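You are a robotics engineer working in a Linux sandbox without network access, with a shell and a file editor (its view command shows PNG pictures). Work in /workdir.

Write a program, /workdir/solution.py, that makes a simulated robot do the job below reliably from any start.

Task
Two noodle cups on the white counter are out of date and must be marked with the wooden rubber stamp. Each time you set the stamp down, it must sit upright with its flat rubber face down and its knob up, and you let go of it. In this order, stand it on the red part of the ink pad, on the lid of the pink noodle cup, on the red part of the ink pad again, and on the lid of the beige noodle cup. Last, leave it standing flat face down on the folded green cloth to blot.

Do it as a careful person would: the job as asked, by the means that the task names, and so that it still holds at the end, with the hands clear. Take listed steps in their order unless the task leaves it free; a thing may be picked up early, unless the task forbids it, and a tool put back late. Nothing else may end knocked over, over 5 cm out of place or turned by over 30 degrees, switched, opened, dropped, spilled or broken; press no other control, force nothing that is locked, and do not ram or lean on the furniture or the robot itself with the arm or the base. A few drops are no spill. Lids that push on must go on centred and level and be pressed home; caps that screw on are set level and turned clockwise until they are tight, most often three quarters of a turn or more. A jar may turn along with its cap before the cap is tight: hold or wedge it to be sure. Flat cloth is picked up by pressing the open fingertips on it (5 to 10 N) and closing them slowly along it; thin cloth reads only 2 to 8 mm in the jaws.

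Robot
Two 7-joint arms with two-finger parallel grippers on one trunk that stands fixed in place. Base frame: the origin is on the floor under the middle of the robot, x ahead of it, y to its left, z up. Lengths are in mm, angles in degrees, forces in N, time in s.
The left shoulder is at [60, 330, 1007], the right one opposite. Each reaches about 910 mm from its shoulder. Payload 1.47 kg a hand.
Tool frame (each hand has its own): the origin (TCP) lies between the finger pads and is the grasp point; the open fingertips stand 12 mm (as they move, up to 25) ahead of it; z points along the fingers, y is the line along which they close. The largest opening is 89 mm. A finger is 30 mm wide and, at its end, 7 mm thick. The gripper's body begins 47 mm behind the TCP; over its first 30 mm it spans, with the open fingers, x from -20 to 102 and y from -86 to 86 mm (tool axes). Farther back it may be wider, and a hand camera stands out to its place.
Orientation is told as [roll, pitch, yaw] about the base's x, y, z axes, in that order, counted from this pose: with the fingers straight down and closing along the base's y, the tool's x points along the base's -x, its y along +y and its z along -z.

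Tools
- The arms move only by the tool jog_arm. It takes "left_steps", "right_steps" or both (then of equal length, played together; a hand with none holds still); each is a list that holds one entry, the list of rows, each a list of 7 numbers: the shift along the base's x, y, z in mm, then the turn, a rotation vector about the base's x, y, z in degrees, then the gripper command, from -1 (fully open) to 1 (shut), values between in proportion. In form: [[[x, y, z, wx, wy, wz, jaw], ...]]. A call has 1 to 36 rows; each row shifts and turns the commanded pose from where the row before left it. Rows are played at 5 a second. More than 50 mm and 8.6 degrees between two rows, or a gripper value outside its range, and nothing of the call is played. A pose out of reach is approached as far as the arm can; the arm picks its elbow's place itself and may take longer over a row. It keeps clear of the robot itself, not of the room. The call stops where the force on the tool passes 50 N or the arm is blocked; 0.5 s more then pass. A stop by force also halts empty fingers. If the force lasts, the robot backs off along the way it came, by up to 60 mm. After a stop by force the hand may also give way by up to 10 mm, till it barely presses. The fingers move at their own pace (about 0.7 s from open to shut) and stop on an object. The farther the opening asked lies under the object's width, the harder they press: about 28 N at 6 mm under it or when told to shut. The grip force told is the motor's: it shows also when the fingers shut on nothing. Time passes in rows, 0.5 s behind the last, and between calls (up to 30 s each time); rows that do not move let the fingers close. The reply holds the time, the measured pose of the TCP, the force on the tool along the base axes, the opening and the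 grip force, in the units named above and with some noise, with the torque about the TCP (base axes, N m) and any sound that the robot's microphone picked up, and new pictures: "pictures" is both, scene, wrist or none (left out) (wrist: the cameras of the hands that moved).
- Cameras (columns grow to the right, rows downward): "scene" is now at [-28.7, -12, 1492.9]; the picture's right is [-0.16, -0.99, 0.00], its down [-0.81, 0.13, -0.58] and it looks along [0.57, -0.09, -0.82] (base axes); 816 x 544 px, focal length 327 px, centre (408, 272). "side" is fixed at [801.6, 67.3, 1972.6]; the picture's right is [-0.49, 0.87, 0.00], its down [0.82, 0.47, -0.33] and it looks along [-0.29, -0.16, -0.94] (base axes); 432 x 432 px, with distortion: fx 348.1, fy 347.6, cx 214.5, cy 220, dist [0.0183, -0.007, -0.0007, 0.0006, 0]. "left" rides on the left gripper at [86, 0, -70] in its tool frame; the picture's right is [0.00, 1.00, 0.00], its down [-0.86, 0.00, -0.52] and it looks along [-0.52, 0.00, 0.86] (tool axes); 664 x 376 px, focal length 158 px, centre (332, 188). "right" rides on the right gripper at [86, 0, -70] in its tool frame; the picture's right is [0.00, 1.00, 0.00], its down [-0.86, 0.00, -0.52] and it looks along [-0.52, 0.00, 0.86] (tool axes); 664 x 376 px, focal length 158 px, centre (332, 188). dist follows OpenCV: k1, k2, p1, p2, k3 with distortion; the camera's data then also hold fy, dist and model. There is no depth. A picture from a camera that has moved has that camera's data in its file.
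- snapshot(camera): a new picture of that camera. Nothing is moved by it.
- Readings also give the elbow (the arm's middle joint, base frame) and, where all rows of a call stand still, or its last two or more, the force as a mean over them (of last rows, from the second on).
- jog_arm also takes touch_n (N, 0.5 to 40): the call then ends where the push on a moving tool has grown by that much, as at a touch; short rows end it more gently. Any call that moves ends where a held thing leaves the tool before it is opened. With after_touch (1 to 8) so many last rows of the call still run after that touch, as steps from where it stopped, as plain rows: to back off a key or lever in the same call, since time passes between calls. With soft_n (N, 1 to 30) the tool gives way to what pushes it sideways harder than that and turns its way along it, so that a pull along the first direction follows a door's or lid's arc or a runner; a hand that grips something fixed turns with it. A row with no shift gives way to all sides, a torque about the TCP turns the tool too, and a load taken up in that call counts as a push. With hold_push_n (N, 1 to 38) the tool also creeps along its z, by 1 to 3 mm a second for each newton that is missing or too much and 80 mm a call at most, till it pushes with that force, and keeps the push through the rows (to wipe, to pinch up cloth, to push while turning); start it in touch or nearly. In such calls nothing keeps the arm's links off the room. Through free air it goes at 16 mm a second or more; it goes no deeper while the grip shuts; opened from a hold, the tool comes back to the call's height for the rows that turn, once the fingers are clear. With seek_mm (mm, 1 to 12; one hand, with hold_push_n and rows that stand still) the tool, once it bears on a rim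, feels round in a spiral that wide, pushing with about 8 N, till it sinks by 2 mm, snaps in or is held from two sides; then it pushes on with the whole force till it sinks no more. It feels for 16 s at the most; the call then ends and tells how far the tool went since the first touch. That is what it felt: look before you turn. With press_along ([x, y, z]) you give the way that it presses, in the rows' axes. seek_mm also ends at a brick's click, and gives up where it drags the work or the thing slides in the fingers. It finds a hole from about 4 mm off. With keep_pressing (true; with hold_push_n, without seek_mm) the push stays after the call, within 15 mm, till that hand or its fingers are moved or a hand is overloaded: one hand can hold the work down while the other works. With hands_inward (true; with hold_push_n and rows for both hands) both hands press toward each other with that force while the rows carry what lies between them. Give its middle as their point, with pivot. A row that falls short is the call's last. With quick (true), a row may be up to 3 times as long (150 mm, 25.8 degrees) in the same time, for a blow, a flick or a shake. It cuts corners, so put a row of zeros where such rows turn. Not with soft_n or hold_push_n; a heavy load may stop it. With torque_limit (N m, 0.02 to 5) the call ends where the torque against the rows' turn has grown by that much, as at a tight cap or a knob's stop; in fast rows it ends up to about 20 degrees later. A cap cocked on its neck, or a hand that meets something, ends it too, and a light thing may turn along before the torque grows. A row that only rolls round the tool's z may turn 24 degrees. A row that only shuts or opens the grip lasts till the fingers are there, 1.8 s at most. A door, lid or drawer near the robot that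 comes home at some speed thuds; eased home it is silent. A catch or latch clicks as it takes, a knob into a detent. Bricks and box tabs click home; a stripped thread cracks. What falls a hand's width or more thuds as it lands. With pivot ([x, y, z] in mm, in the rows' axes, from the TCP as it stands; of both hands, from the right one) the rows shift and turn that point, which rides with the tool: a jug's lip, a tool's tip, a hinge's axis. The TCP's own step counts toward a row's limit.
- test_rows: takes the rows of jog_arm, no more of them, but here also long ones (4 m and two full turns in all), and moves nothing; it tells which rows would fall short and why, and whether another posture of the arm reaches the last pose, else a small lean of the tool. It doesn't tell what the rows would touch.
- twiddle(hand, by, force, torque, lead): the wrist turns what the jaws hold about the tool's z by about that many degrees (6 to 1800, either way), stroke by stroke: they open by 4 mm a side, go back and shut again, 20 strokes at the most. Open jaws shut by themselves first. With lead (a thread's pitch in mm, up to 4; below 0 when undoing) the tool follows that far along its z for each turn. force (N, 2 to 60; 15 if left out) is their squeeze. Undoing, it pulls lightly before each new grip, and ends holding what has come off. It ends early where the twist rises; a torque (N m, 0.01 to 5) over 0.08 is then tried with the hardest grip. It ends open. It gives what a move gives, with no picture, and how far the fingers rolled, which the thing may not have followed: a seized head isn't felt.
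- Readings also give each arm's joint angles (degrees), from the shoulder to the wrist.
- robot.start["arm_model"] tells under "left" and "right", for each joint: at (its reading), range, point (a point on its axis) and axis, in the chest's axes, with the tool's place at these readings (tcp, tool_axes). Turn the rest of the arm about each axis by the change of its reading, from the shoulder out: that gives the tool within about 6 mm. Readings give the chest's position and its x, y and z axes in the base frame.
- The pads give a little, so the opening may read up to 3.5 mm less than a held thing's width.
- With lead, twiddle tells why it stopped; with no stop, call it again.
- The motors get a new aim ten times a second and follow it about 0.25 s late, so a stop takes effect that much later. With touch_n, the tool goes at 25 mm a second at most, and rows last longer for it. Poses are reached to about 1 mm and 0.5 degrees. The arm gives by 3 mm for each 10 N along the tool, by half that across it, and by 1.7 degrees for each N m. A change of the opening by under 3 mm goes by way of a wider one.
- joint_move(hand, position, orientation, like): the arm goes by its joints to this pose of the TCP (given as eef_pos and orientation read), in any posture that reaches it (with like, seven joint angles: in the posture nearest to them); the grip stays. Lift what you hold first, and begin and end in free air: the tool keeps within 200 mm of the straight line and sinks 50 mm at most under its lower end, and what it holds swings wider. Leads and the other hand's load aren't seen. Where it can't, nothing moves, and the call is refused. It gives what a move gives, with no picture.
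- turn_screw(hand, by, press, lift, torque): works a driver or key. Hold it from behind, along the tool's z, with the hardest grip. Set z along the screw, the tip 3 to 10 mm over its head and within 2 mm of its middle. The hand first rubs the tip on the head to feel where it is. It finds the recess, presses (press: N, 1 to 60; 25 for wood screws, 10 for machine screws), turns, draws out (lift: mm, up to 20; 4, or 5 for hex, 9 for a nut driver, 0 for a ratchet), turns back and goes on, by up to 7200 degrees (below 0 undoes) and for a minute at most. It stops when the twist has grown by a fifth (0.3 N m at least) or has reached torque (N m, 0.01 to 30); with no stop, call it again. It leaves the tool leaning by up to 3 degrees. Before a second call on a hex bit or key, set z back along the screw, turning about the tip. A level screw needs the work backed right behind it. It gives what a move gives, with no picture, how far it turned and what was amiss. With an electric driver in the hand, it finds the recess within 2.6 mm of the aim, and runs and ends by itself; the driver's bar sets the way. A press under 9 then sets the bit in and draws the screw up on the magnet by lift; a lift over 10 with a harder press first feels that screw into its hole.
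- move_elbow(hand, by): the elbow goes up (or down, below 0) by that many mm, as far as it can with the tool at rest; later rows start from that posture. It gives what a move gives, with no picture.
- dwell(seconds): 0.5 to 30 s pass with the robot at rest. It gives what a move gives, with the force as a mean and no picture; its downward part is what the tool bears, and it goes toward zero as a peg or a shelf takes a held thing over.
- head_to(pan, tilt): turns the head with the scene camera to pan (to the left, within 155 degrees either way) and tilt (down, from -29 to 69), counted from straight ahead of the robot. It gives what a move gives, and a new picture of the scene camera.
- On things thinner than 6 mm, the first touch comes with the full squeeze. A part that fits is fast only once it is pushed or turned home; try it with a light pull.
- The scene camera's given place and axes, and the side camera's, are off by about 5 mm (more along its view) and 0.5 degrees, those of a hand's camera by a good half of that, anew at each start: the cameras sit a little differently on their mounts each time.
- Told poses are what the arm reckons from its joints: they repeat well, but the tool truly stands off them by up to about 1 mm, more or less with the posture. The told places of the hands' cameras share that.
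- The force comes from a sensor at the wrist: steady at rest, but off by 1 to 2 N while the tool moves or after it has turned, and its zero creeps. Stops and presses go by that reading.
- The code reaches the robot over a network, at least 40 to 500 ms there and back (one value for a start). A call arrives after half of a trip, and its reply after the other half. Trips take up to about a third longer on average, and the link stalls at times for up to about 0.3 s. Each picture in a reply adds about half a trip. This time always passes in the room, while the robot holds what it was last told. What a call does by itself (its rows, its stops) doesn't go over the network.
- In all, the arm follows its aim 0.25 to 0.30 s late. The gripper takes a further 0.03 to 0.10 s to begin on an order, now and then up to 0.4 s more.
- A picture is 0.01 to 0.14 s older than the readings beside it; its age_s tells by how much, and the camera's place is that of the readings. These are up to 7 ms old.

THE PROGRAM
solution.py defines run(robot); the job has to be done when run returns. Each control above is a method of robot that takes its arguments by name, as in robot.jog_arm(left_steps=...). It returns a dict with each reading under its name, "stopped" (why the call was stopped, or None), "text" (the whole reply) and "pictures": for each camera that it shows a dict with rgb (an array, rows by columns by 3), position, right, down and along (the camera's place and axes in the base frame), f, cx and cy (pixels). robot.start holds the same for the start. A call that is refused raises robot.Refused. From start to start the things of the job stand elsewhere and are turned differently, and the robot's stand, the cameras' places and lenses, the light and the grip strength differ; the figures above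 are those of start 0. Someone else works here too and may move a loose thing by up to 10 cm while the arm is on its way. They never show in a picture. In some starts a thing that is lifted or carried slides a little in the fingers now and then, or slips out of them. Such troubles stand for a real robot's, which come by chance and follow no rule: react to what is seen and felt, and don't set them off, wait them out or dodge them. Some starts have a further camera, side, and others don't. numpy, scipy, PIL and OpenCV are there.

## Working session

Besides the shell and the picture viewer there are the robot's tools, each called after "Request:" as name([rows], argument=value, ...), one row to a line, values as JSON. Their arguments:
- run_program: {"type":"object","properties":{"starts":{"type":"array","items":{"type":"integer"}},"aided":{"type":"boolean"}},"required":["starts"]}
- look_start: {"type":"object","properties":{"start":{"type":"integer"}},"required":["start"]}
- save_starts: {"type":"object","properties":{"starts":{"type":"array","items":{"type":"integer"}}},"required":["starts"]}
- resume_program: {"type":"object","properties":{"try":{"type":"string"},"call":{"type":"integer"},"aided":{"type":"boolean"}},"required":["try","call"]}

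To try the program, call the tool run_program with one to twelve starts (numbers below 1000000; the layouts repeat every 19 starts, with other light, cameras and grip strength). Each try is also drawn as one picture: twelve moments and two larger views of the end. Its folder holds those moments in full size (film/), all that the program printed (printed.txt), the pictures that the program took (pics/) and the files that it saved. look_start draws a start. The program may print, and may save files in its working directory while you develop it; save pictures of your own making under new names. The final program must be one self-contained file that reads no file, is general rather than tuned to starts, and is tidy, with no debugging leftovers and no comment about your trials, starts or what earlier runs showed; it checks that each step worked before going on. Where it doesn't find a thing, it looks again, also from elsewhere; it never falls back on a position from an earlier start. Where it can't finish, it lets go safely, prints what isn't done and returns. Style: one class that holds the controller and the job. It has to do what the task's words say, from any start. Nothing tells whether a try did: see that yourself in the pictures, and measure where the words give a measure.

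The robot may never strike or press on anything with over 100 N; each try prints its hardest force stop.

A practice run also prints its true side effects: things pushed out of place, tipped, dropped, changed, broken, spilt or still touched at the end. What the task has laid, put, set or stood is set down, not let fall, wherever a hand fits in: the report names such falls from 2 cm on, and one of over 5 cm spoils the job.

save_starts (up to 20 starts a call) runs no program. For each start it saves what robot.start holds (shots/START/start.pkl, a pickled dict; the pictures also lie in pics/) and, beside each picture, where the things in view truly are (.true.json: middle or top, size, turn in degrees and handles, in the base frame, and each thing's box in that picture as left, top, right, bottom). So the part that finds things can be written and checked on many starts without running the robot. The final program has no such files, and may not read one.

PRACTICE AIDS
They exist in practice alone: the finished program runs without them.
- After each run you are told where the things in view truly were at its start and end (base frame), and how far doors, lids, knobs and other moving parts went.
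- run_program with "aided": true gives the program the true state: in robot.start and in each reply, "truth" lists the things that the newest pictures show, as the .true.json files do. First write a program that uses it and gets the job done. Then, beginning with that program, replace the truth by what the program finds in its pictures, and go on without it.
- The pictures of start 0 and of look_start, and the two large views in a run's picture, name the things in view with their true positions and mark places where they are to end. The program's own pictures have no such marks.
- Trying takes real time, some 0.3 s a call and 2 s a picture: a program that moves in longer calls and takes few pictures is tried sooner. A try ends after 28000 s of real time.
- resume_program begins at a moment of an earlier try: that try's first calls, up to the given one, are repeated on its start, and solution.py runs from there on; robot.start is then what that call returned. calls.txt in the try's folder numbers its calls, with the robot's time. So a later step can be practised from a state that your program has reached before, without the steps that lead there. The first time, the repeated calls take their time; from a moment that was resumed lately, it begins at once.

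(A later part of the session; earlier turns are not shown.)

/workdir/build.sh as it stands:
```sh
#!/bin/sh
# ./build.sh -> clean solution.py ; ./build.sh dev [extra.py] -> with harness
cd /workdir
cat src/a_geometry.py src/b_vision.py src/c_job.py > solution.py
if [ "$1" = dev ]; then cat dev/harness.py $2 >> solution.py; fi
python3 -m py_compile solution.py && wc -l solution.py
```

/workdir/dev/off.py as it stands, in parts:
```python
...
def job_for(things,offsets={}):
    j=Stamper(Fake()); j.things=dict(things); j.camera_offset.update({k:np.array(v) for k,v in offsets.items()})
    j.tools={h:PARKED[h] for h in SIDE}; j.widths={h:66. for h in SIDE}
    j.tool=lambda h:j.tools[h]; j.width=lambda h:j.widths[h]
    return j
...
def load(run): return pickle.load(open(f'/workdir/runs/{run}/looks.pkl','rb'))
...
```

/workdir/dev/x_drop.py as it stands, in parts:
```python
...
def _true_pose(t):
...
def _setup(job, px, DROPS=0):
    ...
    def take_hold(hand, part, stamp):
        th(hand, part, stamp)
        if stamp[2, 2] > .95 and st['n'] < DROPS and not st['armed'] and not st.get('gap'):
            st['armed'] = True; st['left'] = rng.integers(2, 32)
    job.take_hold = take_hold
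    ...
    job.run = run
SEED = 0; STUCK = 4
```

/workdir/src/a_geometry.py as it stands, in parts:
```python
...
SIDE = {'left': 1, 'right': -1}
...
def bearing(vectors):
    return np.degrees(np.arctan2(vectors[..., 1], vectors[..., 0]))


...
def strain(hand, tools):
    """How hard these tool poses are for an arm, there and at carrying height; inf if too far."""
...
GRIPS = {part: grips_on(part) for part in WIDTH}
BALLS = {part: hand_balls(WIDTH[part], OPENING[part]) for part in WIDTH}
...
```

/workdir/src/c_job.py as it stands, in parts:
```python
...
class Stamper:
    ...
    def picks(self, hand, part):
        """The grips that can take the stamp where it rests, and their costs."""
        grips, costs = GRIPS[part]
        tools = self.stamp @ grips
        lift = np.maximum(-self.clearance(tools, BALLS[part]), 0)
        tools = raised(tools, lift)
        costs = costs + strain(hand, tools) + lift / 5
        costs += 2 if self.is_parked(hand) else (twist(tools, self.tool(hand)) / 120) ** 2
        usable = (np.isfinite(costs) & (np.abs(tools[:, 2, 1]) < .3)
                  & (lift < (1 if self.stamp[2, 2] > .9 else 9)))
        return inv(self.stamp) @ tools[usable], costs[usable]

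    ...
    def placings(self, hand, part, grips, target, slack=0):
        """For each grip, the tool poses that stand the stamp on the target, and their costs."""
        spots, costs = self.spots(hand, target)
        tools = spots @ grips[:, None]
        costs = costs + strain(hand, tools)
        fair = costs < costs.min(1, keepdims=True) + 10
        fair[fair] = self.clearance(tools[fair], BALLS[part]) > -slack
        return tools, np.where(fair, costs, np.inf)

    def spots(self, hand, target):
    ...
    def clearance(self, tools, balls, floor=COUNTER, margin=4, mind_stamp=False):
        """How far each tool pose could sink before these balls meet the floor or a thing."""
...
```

View /workdir/my/low.png

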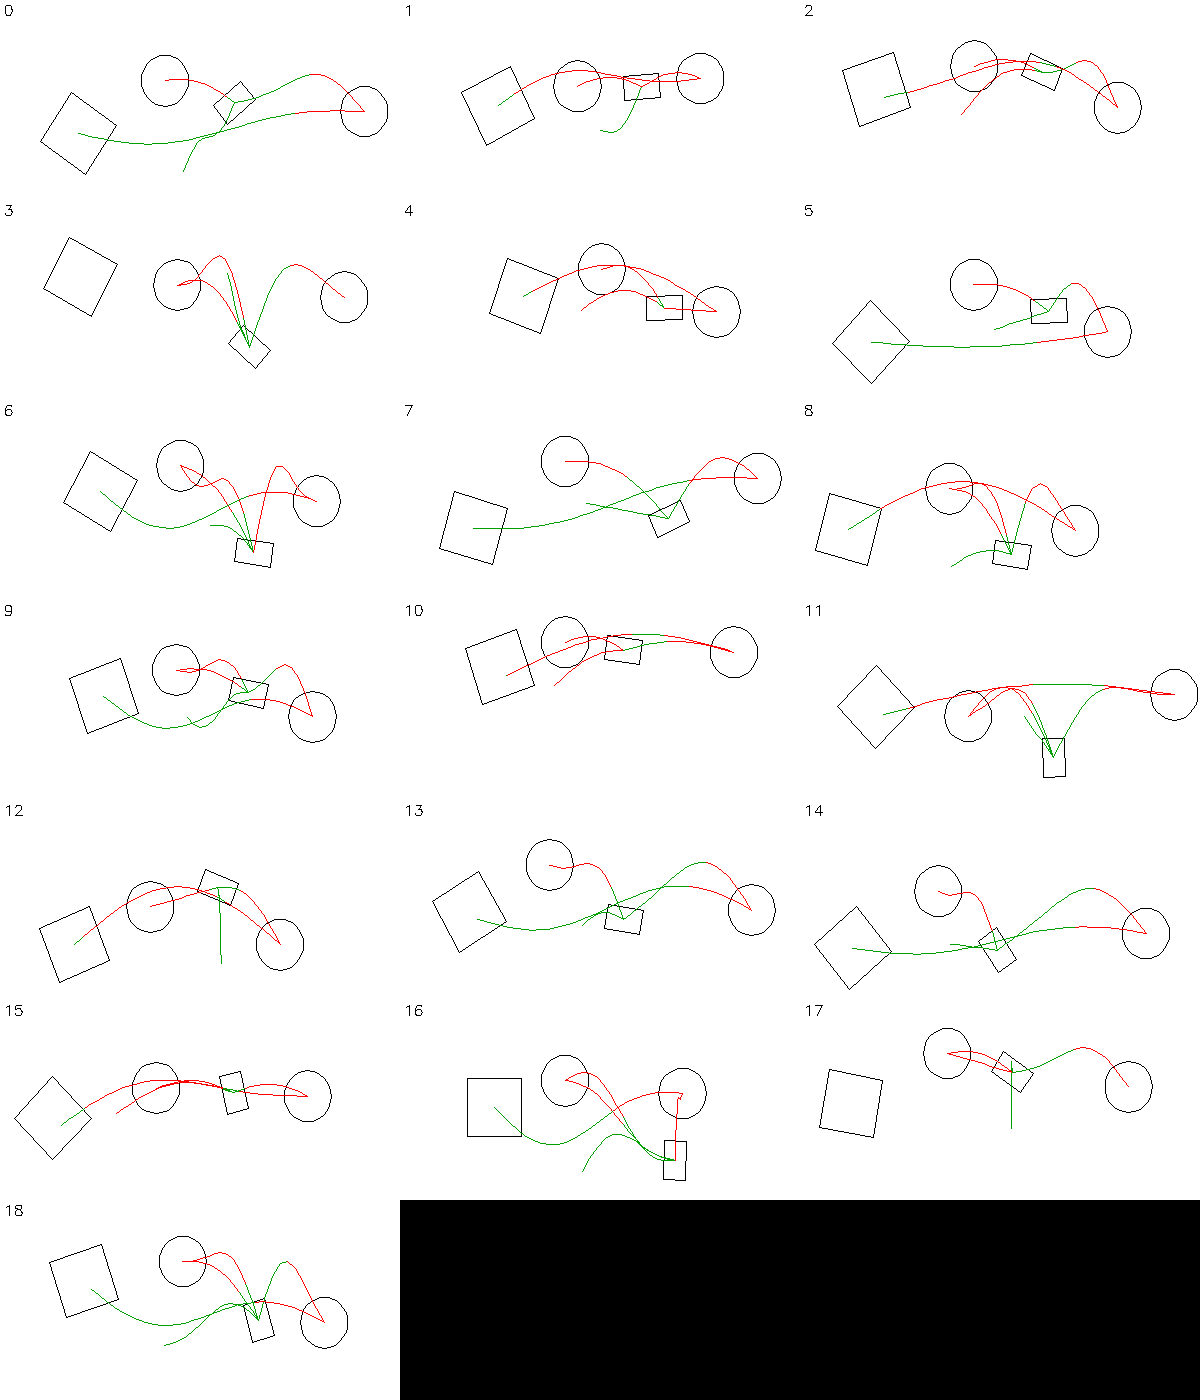

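```bash
cd /workdir && ./build.sh dev
```

```text
1358 solution.py
```

Request:
run_program(starts=[128,0,13,3,10], aided=true)

```text
start 128: the program ran to its end; ended at 170 s after 144 calls; force stops 0; side effects: none; picture: runs/023_start128/film.png
truly, at the start (base frame, mm): rubber stamp middle [565.0, 111.0, 839.0], turned 84.0 degrees; ink pad top [549.0, -21.0, 814.0], turned -145.0 degrees; prawn noodle cup middle [703.0, 145.0, 856.0], turned -165.0 degrees; mushroom noodle cup middle [593.0, -437.0, 856.0], turned -8.0 degrees; folded cleaning cloth middle [555.0, 384.0, 810.0], turned 40.0 degrees; ink pad middle [570.0, -51.0, 808.0], turned -145.0 degrees
truly, at the end (base frame, mm): rubber stamp middle [544.0, 382.0, 859.0], turned 119.0 degrees; ink pad top [549.0, -21.0, 814.0], turned -145.0 degrees; prawn noodle cup middle [703.0, 145.0, 856.0], turned -166.0 degrees; mushroom noodle cup middle [593.0, -437.0, 856.0], turned -8.0 degrees; folded cleaning cloth middle [555.0, 384.0, 810.0], turned 40.0 degrees; scan key middle [665.0, 610.0, 829.0], slid to -0.0 (shut 0.0, open 2.0)
truly, parts that move: scan key slides from 0 (shut) to 2 (open) mm: -0 at the start, -0 to -0 on the way, -0 at the end; biscuit price key slides from 0 (shut) to 2 (open) mm: -0 at the start, -0 to -0 on the way, -0 at the end; rusk price key slides from 0 (shut) to 2 (open) mm: -0 at the start, -0 to -0 on the way, -0 at the end; sweets price key slides from 0 (shut) to 2 (open) mm: -0 at the start, -0 to -0 on the way, -0 at the end; shop scale tare button slides from 0 (shut) to 2 (open) mm: -0 at the start, -0 to -0 on the way, -0 at the end; print key slides from 0 (shut) to 2 (open) mm: -0 at the start, -0 to -0 on the way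, -0 at the end; left counter drawer slides from 0 (shut) to 380 (open) mm: 0 at the start, 0 to 0 on the way, 0 at the end; printer lid turns from 0 (shut) to 105 (open) degrees: -0 at the start, -0 to -0 on the way, -0 at the end
Both cups are stamped and the stamp stands on the cloth.

start 0: the program ran to its end; ended at 202 s after 151 calls; force stops 0; side effects: none; picture: runs/023_start0/film.png
truly, at the start (base frame, mm): rubber stamp middle [495.0, 17.0, 839.0], turned -78.0 degrees; ink pad top [673.0, -124.0, 814.0], turned -50.0 degrees; prawn noodle cup middle [730.0, 70.0, 856.0], turned -90.0 degrees; mushroom noodle cup middle [650.0, -488.0, 856.0], turned 131.0 degrees; folded cleaning cloth middle [593.0, 312.0, 810.0], turned 146.0 degrees
truly, at the end (base frame, mm): rubber stamp middle [591.0, 312.0, 859.0], turned -26.0 degrees; ink pad top [673.0, -124.0, 814.0], turned -50.0 degrees; prawn noodle cup middle [730.0, 70.0, 856.0], turned -90.0 degrees; mushroom noodle cup middle [650.0, -488.0, 856.0], turned 131.0 degrees; folded cleaning cloth middle [593.0, 312.0, 810.0], turned 146.0 degrees; scan key middle [665.0, 560.0, 829.0], slid to -0.0 (shut 0.0, open 2.0); price checker middle [680.0, 560.0, 814.0], turned -90.0 degrees
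truly, parts that move: scan key slides from 0 (shut) to 2 (open) mm: -0 at the start, -0 to -0 on the way, -0 at the end; left counter drawer slides from 0 (shut) to 380 (open) mm: 0 at the start, 0 to 0 on the way, 0 at the end; shop scale tare button slides from 0 (shut) to 2 (open) mm: -0 at the start, -0 to -0 on the way, -0 at the end; biscuit price key slides from 0 (shut) to 2 (open) mm: -0 at the start, -0 to -0 on the way, -0 at the end; rusk price key slides from 0 (shut) to 2 (open) mm: -0 at the start, -0 to -0 on the way, -0 at the end; sweets price key slides from 0 (shut) to 2 (open) mm: -0 at the start, -0 to -0 on the way, -0 at the end; print key slides from 0 (shut) to 2 (open) mm: -0 at the start, -0 to -0 on the way, -0 at the end; printer lid turns from 0 (shut) to 105 (open) degrees: -0 at the start, -0 to -0 on the way, -0 at the end
Both cups are stamped and the stamp stands on the cloth.

start 13: the program ran to its end; ended at 170 s after 151 calls; force stops 0; side effects: none; picture: runs/023_start13/film.png
truly, at the start (base frame, mm): rubber stamp middle [615.0, 20.0, 839.0], turned -49.0 degrees; ink pad top [629.0, -95.0, 814.0], turned -99.0 degrees; prawn noodle cup middle [771.0, 113.0, 856.0], turned -105.0 degrees; mushroom noodle cup middle [654.0, -453.0, 856.0], turned -94.0 degrees; folded cleaning cloth middle [649.0, 338.0, 810.0], turned 31.0 degrees
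truly, at the end (base frame, mm): rubber stamp middle [627.0, 315.0, 859.0], turned -41.0 degrees; ink pad top [629.0, -95.0, 814.0], turned -99.0 degrees; prawn noodle cup middle [771.0, 113.0, 856.0], turned -105.0 degrees; mushroom noodle cup middle [654.0, -453.0, 856.0], turned -94.0 degrees; folded cleaning cloth middle [649.0, 338.0, 810.0], turned 31.0 degrees
truly, parts that move: left counter drawer slides from 0 (shut) to 380 (open) mm: 0 at the start, 0 to 0 on the way, 0 at the end; biscuit price key slides from 0 (shut) to 2 (open) mm: -0 at the start, -0 to -0 on the way, -0 at the end; rusk price key slides from 0 (shut) to 2 (open) mm: -0 at the start, -0 to -0 on the way, -0 at the end; sweets price key slides from 0 (shut) to 2 (open) mm: -0 at the start, -0 to -0 on the way, -0 at the end; print key slides from 0 (shut) to 2 (open) mm: -0 at the start, -0 to -0 on the way, -0 at the end; shop scale tare button slides from 0 (shut) to 2 (open) mm: -0 at the start, -0 to -0 on the way, -0 at the end; printer lid turns from 0 (shut) to 105 (open) degrees: -0 at the start, -0 to -0 on the way, -0 at the end; right counter drawer slides from 0 (shut) to 380 (open) mm: 0 at the start, 0 to 0 on the way, 0 at the end
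Both cups are stamped and the stamp stands on the cloth.

start 3: the program ran to its end; ended at 167 s after 150 calls; force stops 0; side effects: none; picture: runs/023_start3/film.png
truly, at the start (base frame, mm): rubber stamp middle [749.0, -106.0, 839.0], turned -161.0 degrees; ink pad top [557.0, -167.0, 814.0], turned -131.0 degrees; prawn noodle cup middle [719.0, 36.0, 856.0], turned 59.0 degrees; mushroom noodle cup middle [687.0, -432.0, 856.0], turned 87.0 degrees; folded cleaning cloth middle [741.0, 307.0, 810.0], turned 152.0 degrees; ink pad middle [584.0, -191.0, 808.0], turned -131.0 degrees
truly, at the end (base frame, mm): rubber stamp middle [719.0, 273.0, 859.0], turned -61.0 degrees; ink pad top [557.0, -167.0, 814.0], turned -131.0 degrees; prawn noodle cup middle [719.0, 36.0, 856.0], turned 59.0 degrees; mushroom noodle cup middle [687.0, -432.0, 856.0], turned 87.0 degrees; folded cleaning cloth middle [741.0, 307.0, 810.0], turned 152.0 degrees
truly, parts that move: print key slides from 0 (shut) to 2 (open) mm: -0 at the start, -0 to -0 on the way, -0 at the end; sweets price key slides from 0 (shut) to 2 (open) mm: -0 at the start, -0 to -0 on the way, -0 at the end; rusk price key slides from 0 (shut) to 2 (open) mm: -0 at the start, -0 to -0 on the way, -0 at the end; biscuit price key slides from 0 (shut) to 2 (open) mm: -0 at the start, -0 to -0 on the way, -0 at the end; shop scale tare button slides from 0 (shut) to 2 (open) mm: -0 at the start, -0 to -0 on the way, -0 at the end; printer lid turns from 0 (shut) to 105 (open) degrees: -0 at the start, -0 to -0 on the way, -0 at the end; left counter drawer slides from 0 (shut) to 380 (open) mm: 0 at the start, 0 to 0 on the way, 0 at the end; right counter drawer slides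 from 0 (shut) to 380 (open) mm: 0 at the start, 0 to 0 on the way, 0 at the end
Both cups are stamped and the stamp stands on the cloth.

start 10: the program ran to its end; ended at 212 s after 149 calls; force stops 0; side effects: none; picture: runs/023_start10/film.png
truly, at the start (base frame, mm): rubber stamp middle [717.0, 100.0, 839.0], turned -143.0 degrees; ink pad top [810.0, -94.0, 814.0], turned 83.0 degrees; prawn noodle cup middle [830.0, 70.0, 856.0], turned -90.0 degrees; mushroom noodle cup middle [804.0, -403.0, 856.0], turned 31.0 degrees; folded cleaning cloth middle [766.0, 253.0, 810.0], turned -71.0 degrees
truly, at the end (base frame, mm): rubber stamp middle [741.0, 235.0, 859.0], turned -56.0 degrees; ink pad top [810.0, -94.0, 814.0], turned 83.0 degrees; prawn noodle cup middle [830.0, 70.0, 856.0], turned -90.0 degrees; mushroom noodle cup middle [804.0, -403.0, 856.0], turned 31.0 degrees; folded cleaning cloth middle [766.0, 253.0, 810.0], turned -71.0 degrees
truly, parts that move: shop scale tare button slides from 0 (shut) to 2 (open) mm: -0 at the start, -0 to -0 on the way, -0 at the end; biscuit price key slides from 0 (shut) to 2 (open) mm: -0 at the start, -0 to -0 on the way, -0 at the end; rusk price key slides from 0 (shut) to 2 (open) mm: -0 at the start, -0 to -0 on the way, -0 at the end; sweets price key slides from 0 (shut) to 2 (open) mm: -0 at the start, -0 to -0 on the way, -0 at the end; print key slides from 0 (shut) to 2 (open) mm: -0 at the start, -0 to -0 on the way, -0 at the end; left counter drawer slides from 0 (shut) to 380 (open) mm: 0 at the start, 0 to 0 on the way, 0 at the end; printer lid turns from 0 (shut) to 105 (open) degrees: -0 at the start, -0 to -0 on the way, -0 at the end; right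 counter drawer slides from 0 (shut) to 380 (open) mm: 0 at the start, 0 to 0 on the way, 0 at the end
Both cups are stamped and the stamp stands on the cloth.
```

```bash
cd /workdir; for r in runs/022_start11* runs/023_*; do echo "== $r"; grep -h -E "test:|^ +!|REFUSED|pass_on" $r/out.txt | cut -c1-200; grep -h -A1 touch_down $r/out.txt | grep look | sed -E 's/.*\| knob//' | cut -c1-90; done
```

```text
== runs/022_start114
 [ 676. -123.  875.] tilt 0 yaw 129 err [-1. -1.  0.] true tilt 0 yaw -52.0 cpu 0.3
 [732.  70. 973.] tilt 0 yaw 136 err [ 1. -0.  0.] true tilt 0 yaw -43.0 cpu 0.2
 [ 675. -124.  875.] tilt 0 yaw 130 err [ 0. -0.  0.] true tilt 0 yaw -50.0 cpu 0.2
 [ 651. -487.  973.] tilt 0 yaw 92 err [ 1.  0. -0.] true tilt 0 yaw -89.0 cpu 0.3
 [592. 311. 881.] tilt 0 yaw 153 err [-0.  0.  0.] true tilt 0 yaw -26.0 cpu 0.2
== runs/022_start118
  25.9 #23 pass_on ['ink pad'] False cpu 0.0
 [639.  60. 861.] tilt 0 yaw -60 err [ 1. -2. -0.] true tilt 0 yaw 117.0 cpu 0.2
 [ 661. -211.  875.] tilt 0 yaw -97 err [-0. -1.  0.] true tilt 0 yaw 83.0 cpu 0.2
 [761. -34. 973.] tilt 0 yaw -67 err [-1. -2. -0.] true tilt 0 yaw 113.0 cpu 0.2
 [ 661. -211.  875.] tilt 0 yaw -89 err [-0. -2.  0.] true tilt 0 yaw 90.0 cpu 0.3
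 [ 649. -355.  973.] tilt 0 yaw -93 err [-1. -1.  0.] true tilt 0 yaw 87.0 cpu 0.2
 [693. 183. 883.] tilt 0 yaw -52 err [ 2. -1. -0.] true tilt 4 yaw 128.0 cpu 0.2
== runs/023_start0
 [ 674. -123.  875.] tilt 0 yaw -50 err [-2.  0.  0.] true tilt 0 yaw -51.0 cpu 0.2
 [730.  71. 973.] tilt 0 yaw -44 err [-1.  1.  0.] true tilt 0 yaw -44.0 cpu 0.2
 [ 675. -123.  875.] tilt 0 yaw -50 err [-2. -0. -0.] true tilt 0 yaw -52.0 cpu 0.3
 [ 651. -487.  973.] tilt 0 yaw -90 err [-1.  0. -0.] true tilt 0 yaw -91.0 cpu 0.2
 [591. 311. 883.] tilt 0 yaw -27 err [0. 2. 1.] true tilt 3 yaw -26.0 cpu 0.2
== runs/023_start10
 [811. -95. 875.] tilt 0 yaw 75 err [0. 0. 0.] true tilt 0 yaw -104.0 cpu 0.4
 [830.  70. 973.] tilt 0 yaw 87 err [ 0. -1.  0.] true tilt 0 yaw -92.0 cpu 0.3
 [808. -92. 875.] tilt 0 yaw 82 err [-0. -1. -0.] true tilt 0 yaw -97.0 cpu 0.4
 [ 804. -404.  971.] tilt 0 yaw 84 err [-1. -2. -3.] true tilt 2 yaw -93.0 cpu 0.2
 [742. 235. 881.] tilt 0 yaw 125 err [1. 0. 0.] true tilt 0 yaw -56.0 cpu 0.2
== runs/023_start128
    test: right hand would fall short: row 13, 14 (row 13: the arm is stretched; short by 37.0 mm and 2.0 degrees; another posture of the arm reaches the last pose)
 [549. -20. 874.] tilt 0 yaw 35 err [-1.  0. -2.] true tilt 4 yaw 35.0 cpu 0.3
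 [704. 145. 974.] tilt 0 yaw 36 err [ 1. -2.  1.] true tilt 1 yaw 36.0 cpu 0.2
 [549. -22. 875.] tilt 0 yaw 35 err [-2. -1. -0.] true tilt 0 yaw 36.0 cpu 0.2
 [ 592. -438.  973.] tilt 0 yaw 49 err [-1. -0.  0.] true tilt 2 yaw 53.0 cpu 0.2
 [552. 375. 878.] tilt 4 yaw 117 err [ 3. -5. -6.] true tilt 7 yaw 115.0 cpu 0.1
== runs/023_start13
 [630. -94. 875.] tilt 0 yaw -99 err [-0.  0. -0.] true tilt 1 yaw -99.0 cpu 0.3
 [770. 112. 973.] tilt 0 yaw -88 err [-1. -1. -0.] true tilt 0 yaw -89.0 cpu 0.2
 [631. -92. 875.] tilt 0 yaw -99 err [-2. -0.  0.] true tilt 0 yaw -100.0 cpu 0.2
 [ 653. -453.  974.] tilt 0 yaw -102 err [ 2.  1. -0.] true tilt 2 yaw -105.0 cpu 0.2
 [627. 315. 881.] tilt 0 yaw -41 err [-1. -0.  0.] true tilt 0 yaw -41.0 cpu 0.3
== runs/023_start3
 [ 556. -165.  876.] tilt 0 yaw 48 err [-0. -1.  1.] true tilt 2 yaw -129.0 cpu 0.2
 [719.  36. 973.] tilt 0 yaw 59 err [-1. -0. -0.] true tilt 1 yaw -123.0 cpu 0.2
 [ 559. -167.  875.] tilt 0 yaw 50 err [-1. -0. -0.] true tilt 0 yaw -127.0 cpu 0.3
 [ 688. -432.  973.] tilt 0 yaw 65 err [ 0. -0. -0.] true tilt 1 yaw -113.0 cpu 0.2
 [715. 282. 887.] tilt 0 yaw 116 err [1. 0. 2.] true tilt 10 yaw -61.0 cpu 0.2
```

```bash
cd /workdir && sed -n 3,36p runs/022_start118/out.txt | cut -c1-190; grep -E "choose_grip|choose_spot" runs/023_start3/out.txt runs/023_start128/out.txt | cut -c1-150
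```

```text
   7.8 #6 look ['scene'] beig clot ink  pink ERR ink pad 10 ERR cloth 11 cpu 0.2
   7.8 #7 look ['scene'] beig clot ink  pink ERR ink pad 10 ERR cloth 11 cpu 0.1
  12.6 #10 look ['right'] beig clot ink  pink ERR cloth 11 cpu 0.1
  14.3 #13 look ['right'] beig clot ink  pink ERR cloth 11 cpu 0.1
  14.3 #13 inspect [] True | knob [654.  25. 861.] tilt 0 yaw -100 err [1. 0. 0.] true tilt 0 yaw 80.0 cpu 1.3
  14.3 #14 choose_grip ['ink pad'] right knob tilt 28 head -10 strain 0.8 cam 0.5 cpu 0.1
  18.1 #16 look ['right'] clot ink  pink cpu 0.2
  18.1 #16 watch_stamp ['right']  | knob [653.  24. 861.] tilt 0 yaw -100 err [ 0. -1.  0.] true tilt 0 yaw 80.0 cpu 0.2
  22.2 #19 look ['right'] clot ink  pink cpu 0.1
  22.2 #19 watch_stamp ['right']  | knob [653.  23. 861.] tilt 0 yaw -99 err [ 0. -2.  0.] true tilt 0 yaw 80.0 cpu 0.2
  24.7 #21 take_hold ['right', 'knob']  | knob [653.  23. 861.] tilt 0 yaw -99 err [ 0. -2.  0.] true tilt 0 yaw 80.0 w 31.2 F [0.5, 0.2, 0.8] j [ 18.  38.  23.  89. -51.  44.  76.] cpu 0.0
  25.9 #23 look ['scene'] clot ink  | knob [653.  23. 880.] tilt 0 yaw -99 err [ 0. -2.  0.] true tilt 0 yaw 80.0 cpu 0.2
  25.9 #23 choose_spot ['ink pad'] None cpu 0.0
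  25.9 #23 set_down ['ink pad'] False cpu 0.0
  25.9 #23 pass_on ['ink pad'] False cpu 0.0
  25.9 #24 choose_spot ['counter'] [640.  60.] cpu 0.0
  25.9 #26 look ['right'] clot ink  pink | knob [653.  23. 880.] tilt 0 yaw -99 err [ 0. -2.  0.] true tilt 0 yaw 80.0 cpu 0.1
  28.8 #28 look ['right'] clot ink  pink | knob [639.  60. 901.] tilt 0 yaw -60 err [ 1. -1. -0.] true tilt 1 yaw 117.0 cpu 0.2
  30.1 #29 carry []  cpu 0.3
  30.1 #30 look ['right'] clot ink  pink | knob [639.  60. 905.] tilt 1 yaw -60 err [ 1. -1.  0.] true tilt 1 yaw 118.0 cpu 0.3
  31.8 #32 look ['right'] clot ink  pink | knob [640.  60. 879.] tilt 0 yaw -60 err [ 1. -2. -0.] true tilt 1 yaw 118.0 cpu 0.2
  36.3 #34 touch_down ['right']  | knob [639.  60. 861.] tilt 0 yaw -60 w 30.8 F [-0.2, -0.5, 0.5] j [  4.  40.  35.  96. -46.  28.  35.] cpu 0.0
  36.3 #35 look ['right'] clot ink  pink | knob [639.  60. 861.] tilt 0 yaw -60 err [ 1. -2. -0.] true tilt 0 yaw 117.0 cpu 0.2
  39.4 #38 look ['right'] clot ink  pink cpu 0.1
  39.4 #38 watch_stamp ['right']  | knob [638.  61. 861.] tilt 0 yaw -63 err [ 0. -1.  0.] true tilt 0 yaw 117.0 cpu 0.2
  39.4 #38 set_down ['counter'] True cpu 1.2
  39.4 #39 choose_grip ['ink pad'] right knob tilt 28 head 12 strain 0.2 cam 0.5 cpu 0.1
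  41.5 #41 look ['right'] clot ink  pink cpu 0.1
  41.5 #41 watch_stamp ['right']  | knob [639.  61. 861.] tilt 0 yaw -63 err [ 1. -1.  0.] true tilt 0 yaw 117.0 cpu 0.2
  45.6 #44 look ['right'] clot ink  pink cpu 0.1
  45.6 #44 watch_stamp ['right']  | knob [638.  61. 861.] tilt 0 yaw -63 err [ 0. -1.  0.] true tilt 0 yaw 117.0 cpu 0.2
  48.1 #46 take_hold ['right', 'knob']  | knob [639.  60. 861.] tilt 0 yaw -63 err [ 1. -2.  0.] true tilt 0 yaw 117.0 w 30.8 F [-0.1, 0.4, 0.5] j [ 14.  38.  27.  93. -49.  35.  57.] cpu 0.
  49.3 #48 look ['scene'] clot ink  | knob [638.  60. 882.] tilt 0 yaw -63 err [ 0. -2.  1.] true tilt 0 yaw 117.0 cpu 0.2
  49.3 #49 choose_spot ['ink pad'] [-0.  0.] cpu 0.0
runs/023_start3/out.txt:  14.6 #14 choose_grip ['ink pad'] right knob tilt 28 head 34 strain 0.1 cam 0.5 cpu 0.1
runs/023_start3/out.txt:  26.5 #24 choose_spot ['ink pad'] [0. 0.] cpu 0.0
runs/023_start3/out.txt:  41.0 #39 choose_grip ['pink cup'] right knob tilt 28 head 22 strain 0.0 cam 0.5 cpu 0.5
runs/023_start3/out.txt:  52.2 #49 choose_spot ['pink cup'] [-0. -0.] cpu 0.0
runs/023_start3/out.txt:  69.2 #64 choose_grip ['ink pad'] right knob tilt 28 head 25 strain 0.0 cam 0.5 cpu 0.1
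runs/023_start3/out.txt:  79.0 #74 choose_spot ['ink pad'] [ 0. -0.] cpu 0.0
runs/023_start3/out.txt:  95.1 #89 choose_grip ['beige cup'] right knob tilt 28 head -8 strain 0.3 cam 0.5 cpu 0.7
runs/023_start3/out.txt: 105.9 #99 choose_spot ['beige cup'] [-0. -0.] cpu 0.0
runs/023_start3/out.txt: 123.9 #116 choose_grip ['cloth'] right knob tilt 60 head -8 strain 1.1 cam 0.9 cpu 0.1
runs/023_start3/out.txt: 134.2 #126 choose_spot ['cloth'] [-28.  10.] cpu 0.0
runs/023_start128/out.txt:  15.4 #14 choose_grip ['ink pad'] right knob tilt 28 head 53 strain 0.1 cam 0.5 cpu 0.2
runs/023_start128/out.txt:  27.6 #24 choose_spot ['ink pad'] [-0. -0.] cpu 0.0
runs/023_start128/out.txt:  42.2 #39 choose_grip ['pink cup'] right knob tilt 36 head 34 strain 0.1 cam 0.6 cpu 0.5
runs/023_start128/out.txt:  53.6 #49 choose_spot ['pink cup'] [-0.  0.] cpu 0.0
runs/023_start128/out.txt:  70.2 #64 choose_grip ['ink pad'] right knob tilt 36 head 36 strain 0.3 cam 0.6 cpu 0.1
runs/023_start128/out.txt:  80.5 #74 choose_spot ['ink pad'] [ 0. -0.] cpu 0.0
runs/023_start128/out.txt:  97.0 #89 choose_grip ['beige cup'] right knob tilt 28 head 6 strain 0.3 cam 0.5 cpu 0.6
runs/023_start128/out.txt: 108.7 #99 choose_spot ['beige cup'] [-0. -0.] cpu 0.0
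runs/023_start128/out.txt: 130.9 #118 choose_grip ['cloth'] right knob tilt 52 head -4 strain 0.7 cam 0.8 cpu 0.2
runs/023_start128/out.txt: 142.3 #128 choose_spot ['cloth'] [0. 0.] cpu 0.0
```

```bash
cd /workdir && python3 - <<'EOF'
p='src/c_job.py'; s=open(p).read()
def rep(a,b):
    global s
    assert s.count(a)==1,(s.count(a),a)
    s=s.replace(a,b)
rep("""        fair[fair] = self.clearance(tools[fair], BALLS[part]) > -slack
        return tools, np.where(fair, costs, np.inf)
""","""        for margin, penalty in ((11, 3), (4 - slack, np.inf)):
            tight = self.clearance(tools[fair], BALLS[part], margin=margin) < -slack
            costs[fair] += np.where(tight, penalty, 0)
        return tools, np.where(fair, costs, np.inf)
""")
rep("""        costs = costs + strain(hand, tools) + lift / 5
""","""        tight = self.clearance(tools, BALLS[part], margin=9) < -1
        costs = costs + strain(hand, tools) + lift / 5 + 2 * tight
""")
open(p,'w').write(s)
EOF
sed -i 's/DROPS=0/DROPS=4/; s/SEED = 0/SEED = 1/; s/rng.integers(2, 32)/rng.integers(6, 26)/' dev/x_drop.py; ./build.sh dev dev/x_drop.py
```

```text
1437 solution.py
```

Request:
run_program(starts=[1,2,4,9,12,15], aided=true)

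```text
start 1: the program ran to its end; ended at 293 s after 285 calls; force stops 0; side effects: none; picture: runs/024_start1/film.png
truly, at the start (base frame, mm): rubber stamp middle [602.0, -30.0, 839.0], turned 119.0 degrees; ink pad top [714.0, -145.0, 814.0], turned -86.0 degrees; prawn noodle cup middle [716.0, 35.0, 856.0], turned -178.0 degrees; mushroom noodle cup middle [736.0, -309.0, 856.0], turned -118.0 degrees; folded cleaning cloth middle [665.0, 257.0, 810.0], turned -153.0 degrees
truly, at the end (base frame, mm): rubber stamp middle [667.0, 254.0, 859.0], turned 137.0 degrees; ink pad top [714.0, -145.0, 814.0], turned -86.0 degrees; prawn noodle cup middle [716.0, 35.0, 856.0], turned -178.0 degrees; mushroom noodle cup middle [736.0, -309.0, 856.0], turned -118.0 degrees; folded cleaning cloth middle [665.0, 257.0, 810.0], turned -153.0 degrees
truly, parts that move: biscuit price key slides from 0 (shut) to 2 (open) mm: -0 at the start, -0 to -0 on the way, -0 at the end; rusk price key slides from 0 (shut) to 2 (open) mm: -0 at the start, -0 to -0 on the way, -0 at the end; left counter drawer slides from 0 (shut) to 380 (open) mm: 0 at the start, 0 to 0 on the way, 0 at the end; shop scale tare button slides from 0 (shut) to 2 (open) mm: -0 at the start, -0 to -0 on the way, -0 at the end; sweets price key slides from 0 (shut) to 2 (open) mm: -0 at the start, -0 to -0 on the way, -0 at the end; print key slides from 0 (shut) to 2 (open) mm: -0 at the start, -0 to -0 on the way, -0 at the end; printer lid turns from 0 (shut) to 105 (open) degrees: -0 at the start, -0 to -0 on the way, -0 at the end; scan key slides from 0 (shut) to 2 (open) mm: -0 at the start, -0 to -0 on the way, -0 at the end
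DROP 1 near [ 708. -144.  903.] call 29
DROP 2 near [ 710. -146.  898.] call 84
DROP 3 near [ 743. -270. 1000.] call 104
DROP 4 near [ 729.   54. 1000.] call 134
>cloth: the right hand did not reach its aim.
Both cups are stamped and the stamp stands on the cloth.

start 2: the program ran to its end; ended at 340 s after 232 calls; force stops 0; side effects: stamp tipped; stamp was dropped, not set down; picture: runs/024_start2/film.png
truly, at the start (base frame, mm): rubber stamp middle [642.0, 79.0, 839.0], turned -16.0 degrees; ink pad top [752.0, -146.0, 814.0], turned 67.0 degrees; prawn noodle cup middle [768.0, 44.0, 856.0], turned 87.0 degrees; mushroom noodle cup middle [660.0, -358.0, 856.0], turned 110.0 degrees; folded cleaning cloth middle [708.0, 318.0, 810.0], turned -162.0 degrees
truly, at the end (base frame, mm): rubber stamp middle [862.0, 7.0, 822.0], turned -148.0 degrees; ink pad top [752.0, -147.0, 814.0], turned 67.0 degrees; prawn noodle cup middle [768.0, 44.0, 856.0], turned 87.0 degrees; mushroom noodle cup middle [660.0, -358.0, 856.0], turned 110.0 degrees; folded cleaning cloth middle [708.0, 318.0, 810.0], turned -162.0 degrees
truly, parts that move: biscuit price key slides from 0 (shut) to 2 (open) mm: -0 at the start, -0 to -0 on the way, -0 at the end; shop scale tare button slides from 0 (shut) to 2 (open) mm: -0 at the start, -0 to -0 on the way, -0 at the end; rusk price key slides from 0 (shut) to 2 (open) mm: -0 at the start, -0 to -0 on the way, -0 at the end; sweets price key slides from 0 (shut) to 2 (open) mm: -0 at the start, -0 to -0 on the way, -0 at the end; print key slides from 0 (shut) to 2 (open) mm: -0 at the start, -0 to -0 on the way, -0 at the end; left counter drawer slides from 0 (shut) to 380 (open)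 mm: 0 at the start, 0 to 0 on the way, 0 at the end; printer lid turns from 0 (shut) to 105 (open) degrees: -0 at the start, -0 to -0 on the way, -0 at the end
DROP 1 near [613. -58. 902.] call 29
FOUND [602.0, -33.0, 839.0] tilt 0 err [1. 1. 0.] axis err 0 est tilt 0
DROP 2 near [ 776.  -84. 1001.] call 103
FOUND [844.0, -22.0, 822.0] tilt 108 err [ 0.  1. -1.] axis err 4 est tilt 110
>ink pad: no hand could take the stamp where it was.
FOUND [852.0, -1.0, 822.0] tilt 108 err [ 0.  2. -1.] axis err 3 est tilt 110
>ink pad: no hand could take the stamp where it was.
FOUND [862.0, 7.0, 822.0] tilt 108 err [ 1.  2. -1.] axis err 4 est tilt 110
>ink pad: no hand can get at the stamp.
FOUND [862.0, 7.0, 822.0] tilt 108 err [ 1.  2. -1.] axis err 4 est tilt 110
>ink pad: no hand can get at the stamp.
FOUND [862.0, 7.0, 822.0] tilt 108 err [ 1.  2. -1.] axis err 4 est tilt 110
Stopped: drill: stuck. Not done: standing the stamp on the ink pad, then the beige cup, then the cloth, then t

start 4: the program ran to its end; ended at 207 s after 142 calls; force stops 0; side effects: stamp tipped; stamp was dropped, not set down; picture: runs/024_start4/film.png
truly, at the start (base frame, mm): rubber stamp middle [653.0, 25.0, 839.0], turned 80.0 degrees; ink pad top [659.0, -209.0, 814.0], turned 91.0 degrees; prawn noodle cup middle [760.0, -33.0, 856.0], turned 93.0 degrees; mushroom noodle cup middle [649.0, -354.0, 856.0], turned 82.0 degrees; folded cleaning cloth middle [690.0, 185.0, 810.0], turned -110.0 degrees
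truly, at the end (base frame, mm): rubber stamp middle [784.0, -248.0, 816.0], turned 90.0 degrees; ink pad top [655.0, -209.0, 814.0], turned 90.0 degrees; prawn noodle cup middle [760.0, -33.0, 856.0], turned 93.0 degrees; mushroom noodle cup middle [649.0, -354.0, 856.0], turned 82.0 degrees; folded cleaning cloth middle [690.0, 185.0, 810.0], turned -110.0 degrees
truly, parts that move: biscuit price key slides from 0 (shut) to 2 (open) mm: -0 at the start, -0 to -0 on the way, -0 at the end; shop scale tare button slides from 0 (shut) to 2 (open) mm: -0 at the start, -0 to -0 on the way, -0 at the end; rusk price key slides from 0 (shut) to 2 (open) mm: -0 at the start, -0 to -0 on the way, -0 at the end; sweets price key slides from 0 (shut) to 2 (open) mm: -0 at the start, -0 to -0 on the way, -0 at the end; print key slides from 0 (shut) to 2 (open) mm: -0 at the start, -0 to -0 on the way, -0 at the end; left counter drawer slides from 0 (shut) to 380 (open) mm: 0 at the start, 0 to 0 on the way, 0 at the end; printer lid turns from 0 (shut) to 105 (open) degrees: -0 at the start, -0 to -0 on the way, -0 at the end; right counter drawer slides from 0 (shut) to 380 (open) mm: 0 at the start, 0 to 0 on the way, 0 at the end
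DROP 1 near [ 657. -209.  902.] call 31
FOUND [741.0, -217.0, 816.0] tilt 89 err [-1.  0.  0.] axis err 0 est tilt 90
>ink pad: no hand could take the stamp where it was.
FOUND [732.0, -199.0, 816.0] tilt 89 err [0. 1. 0.] axis err 1 est tilt 90
>ink pad: no hand could take the stamp where it was.
FOUND [784.0, -250.0, 816.0] tilt 89 err [1. 1. 0.] axis err 0 est tilt 90
>ink pad: no hand could take the stamp where it was.
FOUND [784.0, -322.0, 816.0] tilt 89 err [0. 0. 0.] axis err 1 est tilt 90
>ink pad: no hand could take the stamp where it was.
FOUND [784.0, -248.0, 816.0] tilt 89 err [1. 1. 0.] axis err 0 est tilt 90
Stopped: drill: stuck. Not done: standing the stamp on the ink pad, then the pink cup, then the ink pad, then

start 9: the program ran to its end; ended at 240 s after 206 calls; force stops 0; side effects: stamp tipped; stamp was dropped, not set down; rubber stamp was let fall 13 cm into its place; picture: runs/024_start9/film.png
truly, at the start (base frame, mm): rubber stamp middle [635.0, 8.0, 839.0], turned -138.0 degrees; ink pad top [699.0, -164.0, 814.0], turned 79.0 degrees; prawn noodle cup middle [758.0, 39.0, 856.0], turned -176.0 degrees; mushroom noodle cup middle [636.0, -343.0, 856.0], turned -126.0 degrees; folded cleaning cloth middle [690.0, 241.0, 810.0], turned 110.0 degrees
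truly, at the end (base frame, mm): rubber stamp middle [716.0, -361.0, 822.0], turned 93.0 degrees; ink pad top [698.0, -164.0, 814.0], turned 79.0 degrees; prawn noodle cup middle [758.0, 39.0, 856.0], turned -176.0 degrees; mushroom noodle cup middle [636.0, -343.0, 856.0], turned -126.0 degrees; folded cleaning cloth middle [690.0, 241.0, 810.0], turned 110.0 degrees
truly, parts that move: biscuit price key slides from 0 (shut) to 2 (open) mm: -0 at the start, -0 to -0 on the way, -0 at the end; rusk price key slides from 0 (shut) to 2 (open) mm: -0 at the start, -0 to -0 on the way, -0 at the end; sweets price key slides from 0 (shut) to 2 (open) mm: -0 at the start, -0 to -0 on the way, -0 at the end; print key slides from 0 (shut) to 2 (open) mm: -0 at the start, -0 to -0 on the way, -0 at the end; shop scale tare button slides from 0 (shut) to 2 (open) mm: -0 at the start, -0 to -0 on the way, -0 at the end; left counter drawer slides from 0 (shut) to 380 (open) mm: 0 at the start, 0 to 0 on the way, 0 at the end; printer lid turns from 0 (shut) to 105 (open) degrees: -0 at the start, -0 to -0 on the way, -0 at the end; right counter drawer slides from 0 (shut) to 380 (open) mm: 0 at the start, 0 to 0 on the way, 0 at the end
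DROP 1 near [ 754.   40. 1001.] call 54
FOUND [733.0, 29.0, 951.0] tilt 0 err [1. 1. 0.] axis err 0 est tilt 0
DROP 2 near [ 697. -281. 1001.] call 131
FOUND [716.0, -361.0, 822.0] tilt 108 err [ 0.  1. -1.] axis err 3 est tilt 110
>beige cup: no hand can get at the stamp.
FOUND [716.0, -361.0, 822.0] tilt 108 err [-0.  1. -1.] axis err 4 est tilt 110
>beige cup: no hand can get at the stamp.
FOUND [716.0, -361.0, 822.0] tilt 108 err [-0.  1. -1.] axis err 4 est tilt 110
>beige cup: no hand can get at the stamp.
FOUND [716.0, -361.0, 822.0] tilt 108 err [-0.  1. -1.] axis err 4 est tilt 110
>beige cup: no hand can get at the stamp.
FOUND [716.0, -361.0, 822.0] tilt 108 err [ 0.  1. -1.] axis err 4 est tilt 110
Stopped: drill: stuck. Not done: standing the stamp on the beige cup, then the cloth, then the ink pad, then t

start 12: the program ran to its end; ended at 810 s after 515 calls; force stops 0; side effects: ink pad was pushed out of place; picture: runs/024_start12/film.png
truly, at the start (base frame, mm): rubber stamp middle [514.0, -87.0, 839.0], turned -26.0 degrees; ink pad top [713.0, -78.0, 814.0], turned 68.0 degrees; prawn noodle cup middle [662.0, 111.0, 856.0], turned 7.0 degrees; mushroom noodle cup middle [564.0, -252.0, 856.0], turned 110.0 degrees; folded cleaning cloth middle [564.0, 323.0, 810.0], turned -68.0 degrees
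truly, at the end (base frame, mm): rubber stamp middle [566.0, 324.0, 859.0], turned 92.0 degrees; ink pad top [682.0, -153.0, 814.0], turned 54.0 degrees; prawn noodle cup middle [661.0, 112.0, 856.0], turned 7.0 degrees; mushroom noodle cup middle [564.0, -252.0, 856.0], turned 110.0 degrees; folded cleaning cloth middle [564.0, 323.0, 810.0], turned -68.0 degrees; scan key middle [665.0, 560.0, 829.0], slid to -0.0 (shut 0.0, open 2.0); price checker middle [680.0, 560.0, 814.0], turned -90.0 degrees
truly, parts that move: scan key slides from 0 (shut) to 2 (open) mm: -0 at the start, -0 to -0 on the way, -0 at the end; left counter drawer slides from 0 (shut) to 380 (open) mm: 0 at the start, 0 to 0 on the way, 0 at the end; sweets price key slides from 0 (shut) to 2 (open) mm: -0 at the start, -0 to -0 on the way, -0 at the end; rusk price key slides from 0 (shut) to 2 (open) mm: -0 at the start, -0 to -0 on the way, -0 at the end; print key slides from 0 (shut) to 2 (open) mm: -0 at the start, -0 to -0 on the way, -0 at the end; biscuit price key slides from 0 (shut) to 2 (open) mm: -0 at the start, -0 to -0 on the way, -0 at the end; shop scale tare button slides from 0 (shut) to 2 (open) mm: -0 at the start, -0 to -0 on the way, -0 at the end; printer lid turns from 0 (shut) to 105 (open) degrees: -0 at the start, -0 to -0 on the way, -0 at the end
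DROP 1 near [710. -79. 910.] call 31
FOUND [718.0, -82.0, 853.0] tilt 0 err [ 1. -2.  0.] axis err 0 est tilt 0
DROP 2 near [ 658.  111. 1007.] call 80
>pink cup: the stamp does not sit well.
FOUND [671.0, 113.0, 951.0] tilt 0 err [ 1. -3.  0.] axis err 0 est tilt 0
DROP 3 near [702. -51. 961.] call 136
FOUND [777.0, -187.0, 816.0] tilt 89 err [-1. -2.  0.] axis err 2 est tilt 90
DROP 4 near [ 616. -181. 1001.] call 231
FOUND [689.0, 25.0, 816.0] tilt 89 err [ 2. -4.  0.] axis err 0 est tilt 90
>cloth: no hand could take the stamp where it was.
FOUND [712.0, -37.0, 816.0] tilt 89 err [-0. -1.  0.] axis err 0 est tilt 90
>cloth: no hand could take the stamp where it was.
FOUND [643.0, -41.0, 816.0] tilt 89 err [ 0. -3.  0.] axis err 2 est tilt 90
>cloth: the stamp has shifted in the fingers.
Both cups are stamped and the stamp stands on the cloth.

start 15: the program ran to its end; ended at 102 s after 92 calls; force stops 0; side effects: stamp was dropped, not set down; picture: runs/024_start15/film.png
truly, at the start (base frame, mm): rubber stamp middle [646.0, 206.0, 839.0], turned 23.0 degrees; ink pad top [699.0, -123.0, 814.0], turned 13.0 degrees; prawn noodle cup middle [711.0, 95.0, 856.0], turned -90.0 degrees; mushroom noodle cup middle [690.0, -330.0, 856.0], turned 9.0 degrees; folded cleaning cloth middle [633.0, 384.0, 810.0], turned -45.0 degrees
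truly, at the end (base frame, mm): rubber stamp middle [185.0, 81.0, 85.0], turned 19.0 degrees; ink pad top [699.0, -123.0, 814.0], turned 13.0 degrees; prawn noodle cup middle [711.0, 95.0, 856.0], turned -90.0 degrees; mushroom noodle cup middle [690.0, -330.0, 856.0], turned 9.0 degrees; folded cleaning cloth middle [633.0, 384.0, 810.0], turned -45.0 degrees
truly, parts that move: shop scale tare button slides from 0 (shut) to 2 (open) mm: -0 at the start, -0 to -0 on the way, -0 at the end; left counter drawer slides from 0 (shut) to 380 (open) mm: 0 at the start, 0 to 0 on the way, 0 at the end; biscuit price key slides from 0 (shut) to 2 (open) mm: -0 at the start, -0 to -0 on the way, -0 at the end; rusk price key slides from 0 (shut) to 2 (open) mm: -0 at the start, -0 to -0 on the way, -0 at the end; sweets price key slides from 0 (shut) to 2 (open) mm: -0 at the start, -0 to -0 on the way, -0 at the end; print key slides from 0 (shut) to 2 (open) mm: -0 at the start, -0 to -0 on the way, -0 at the end; scan key slides from 0 (shut) to 2 (open) mm: -0 at the start, -0 to -0 on the way, -0 at the end; right counter drawer slides from 0 (shut) to 380 (open) mm: 0 at the start, 0 to 0 on the way, 0 at the end
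DROP 1 near [ 653.  189. 1000.] call 27
MISSED [185.0, 81.0, 85.0] 0 90
Stopped: the stamp is not to be found within reach. Not done: standing the stamp on the ink pad, then the pink
```

```bash
cd /workdir
grep -B6 -A3 "did not reach" runs/024_start1/out.txt | cut -c1-200
cat > dev/o7.py <<'EOF'
from off import *
def cases(run):
    out=[]; last=None
    for r in load(run):
        t=r['truth'].get('rubber stamp')
        if t and t['tilt']>60 and not r['holder'] and t['centre'][2]>790 and t['centre']!=last and 'inspect' in r['by']:
            last=t['centre']; out.append((r['things'],_true_pose(t),t))
    return out
if __name__=='__main__':
  for run in ('024_start2','024_start4','024_start9','024_start12'):
    for T,P,t in cases(run):
        j=job_for(T); j.stamp=P; j.can_follow=lambda *a:True; j.park=lambda h:None
        picks={(h,p):j.picks(h,p) for h in SIDE for p in GRIPS}
        print(run,t['centre'],t['tilt'],'knob dir',round(bearing(P[:3,2])),{h[0]+p[0]:len(v[1]) for (h,p),v in picks.items()},
              [np.isfinite([o[0] for o in f(picks,to)]).sum() for to in ('ink pad','counter') for f in (j.direct_plans,j.handover_plans)])
EOF
cd dev; python3 o7.py; grep -h "test:" ../runs/024_start4/out.txt | cut -c1-220 | head -8
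```

```text
 127.3 #126 look ['scene'] beig clot ink  pink | knob [ 733. -310.  992.] tilt 0 yaw 91 err [-1. -1.  0.] true tilt 0 yaw 91.0 cpu 0.1
 127.3 #127 choose_spot ['cloth'] [-0. -0.] cpu 0.0
 127.3 #129 look ['right'] beig ink  pink | knob [ 733. -310.  992.] tilt 0 yaw 91 err [-1. -1.  0.] true tilt 0 yaw 91.0 cpu 0.2
 130.3 #131 look ['right'] beig pink | knob [ 750. -180.  992.] tilt 0 yaw 101 err [-2. -1.  0.] true tilt 0 yaw 101.0 cpu 0.3
 133.1 #133 look ['right'] beig clot pink | knob [751. -30. 992.] tilt 0 yaw 112 err [-1. -1. -0.] true tilt 0 yaw 112.0 cpu 0.2
DROP 4 near [ 729.   54. 1000.] call 134
On the way to the cloth: the right hand did not reach its aim.
 137.4 #136 choose_spot ['cloth'] [-0. -0.] cpu 0.0
 137.4 #138 look ['right'] beig clot ink  pink | knob [733.  57. 997.] tilt 0 yaw 119 err [-1. -1. 20.] true tilt 0 yaw 119.0 cpu 0.2
 140.1 #140 look ['right'] clot | knob [742. 174. 989.] tilt 2 yaw 128 err [ 0. -0. 16.] true tilt 1 yaw 129.0 cpu 0.2Traceback (most recent call last):
  File "/workdir/dev/o7.py", line 11, in <module>
    for T,P,t in cases(run):
                 ~~~~~^^^^^
  File "/workdir/dev/o7.py", line 7, in cases
    last=t['centre']; out.append((r['things'],_true_pose(t),t))
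                                              ^^^^^^^^^^
NameError: name '_true_pose' is not defined
```

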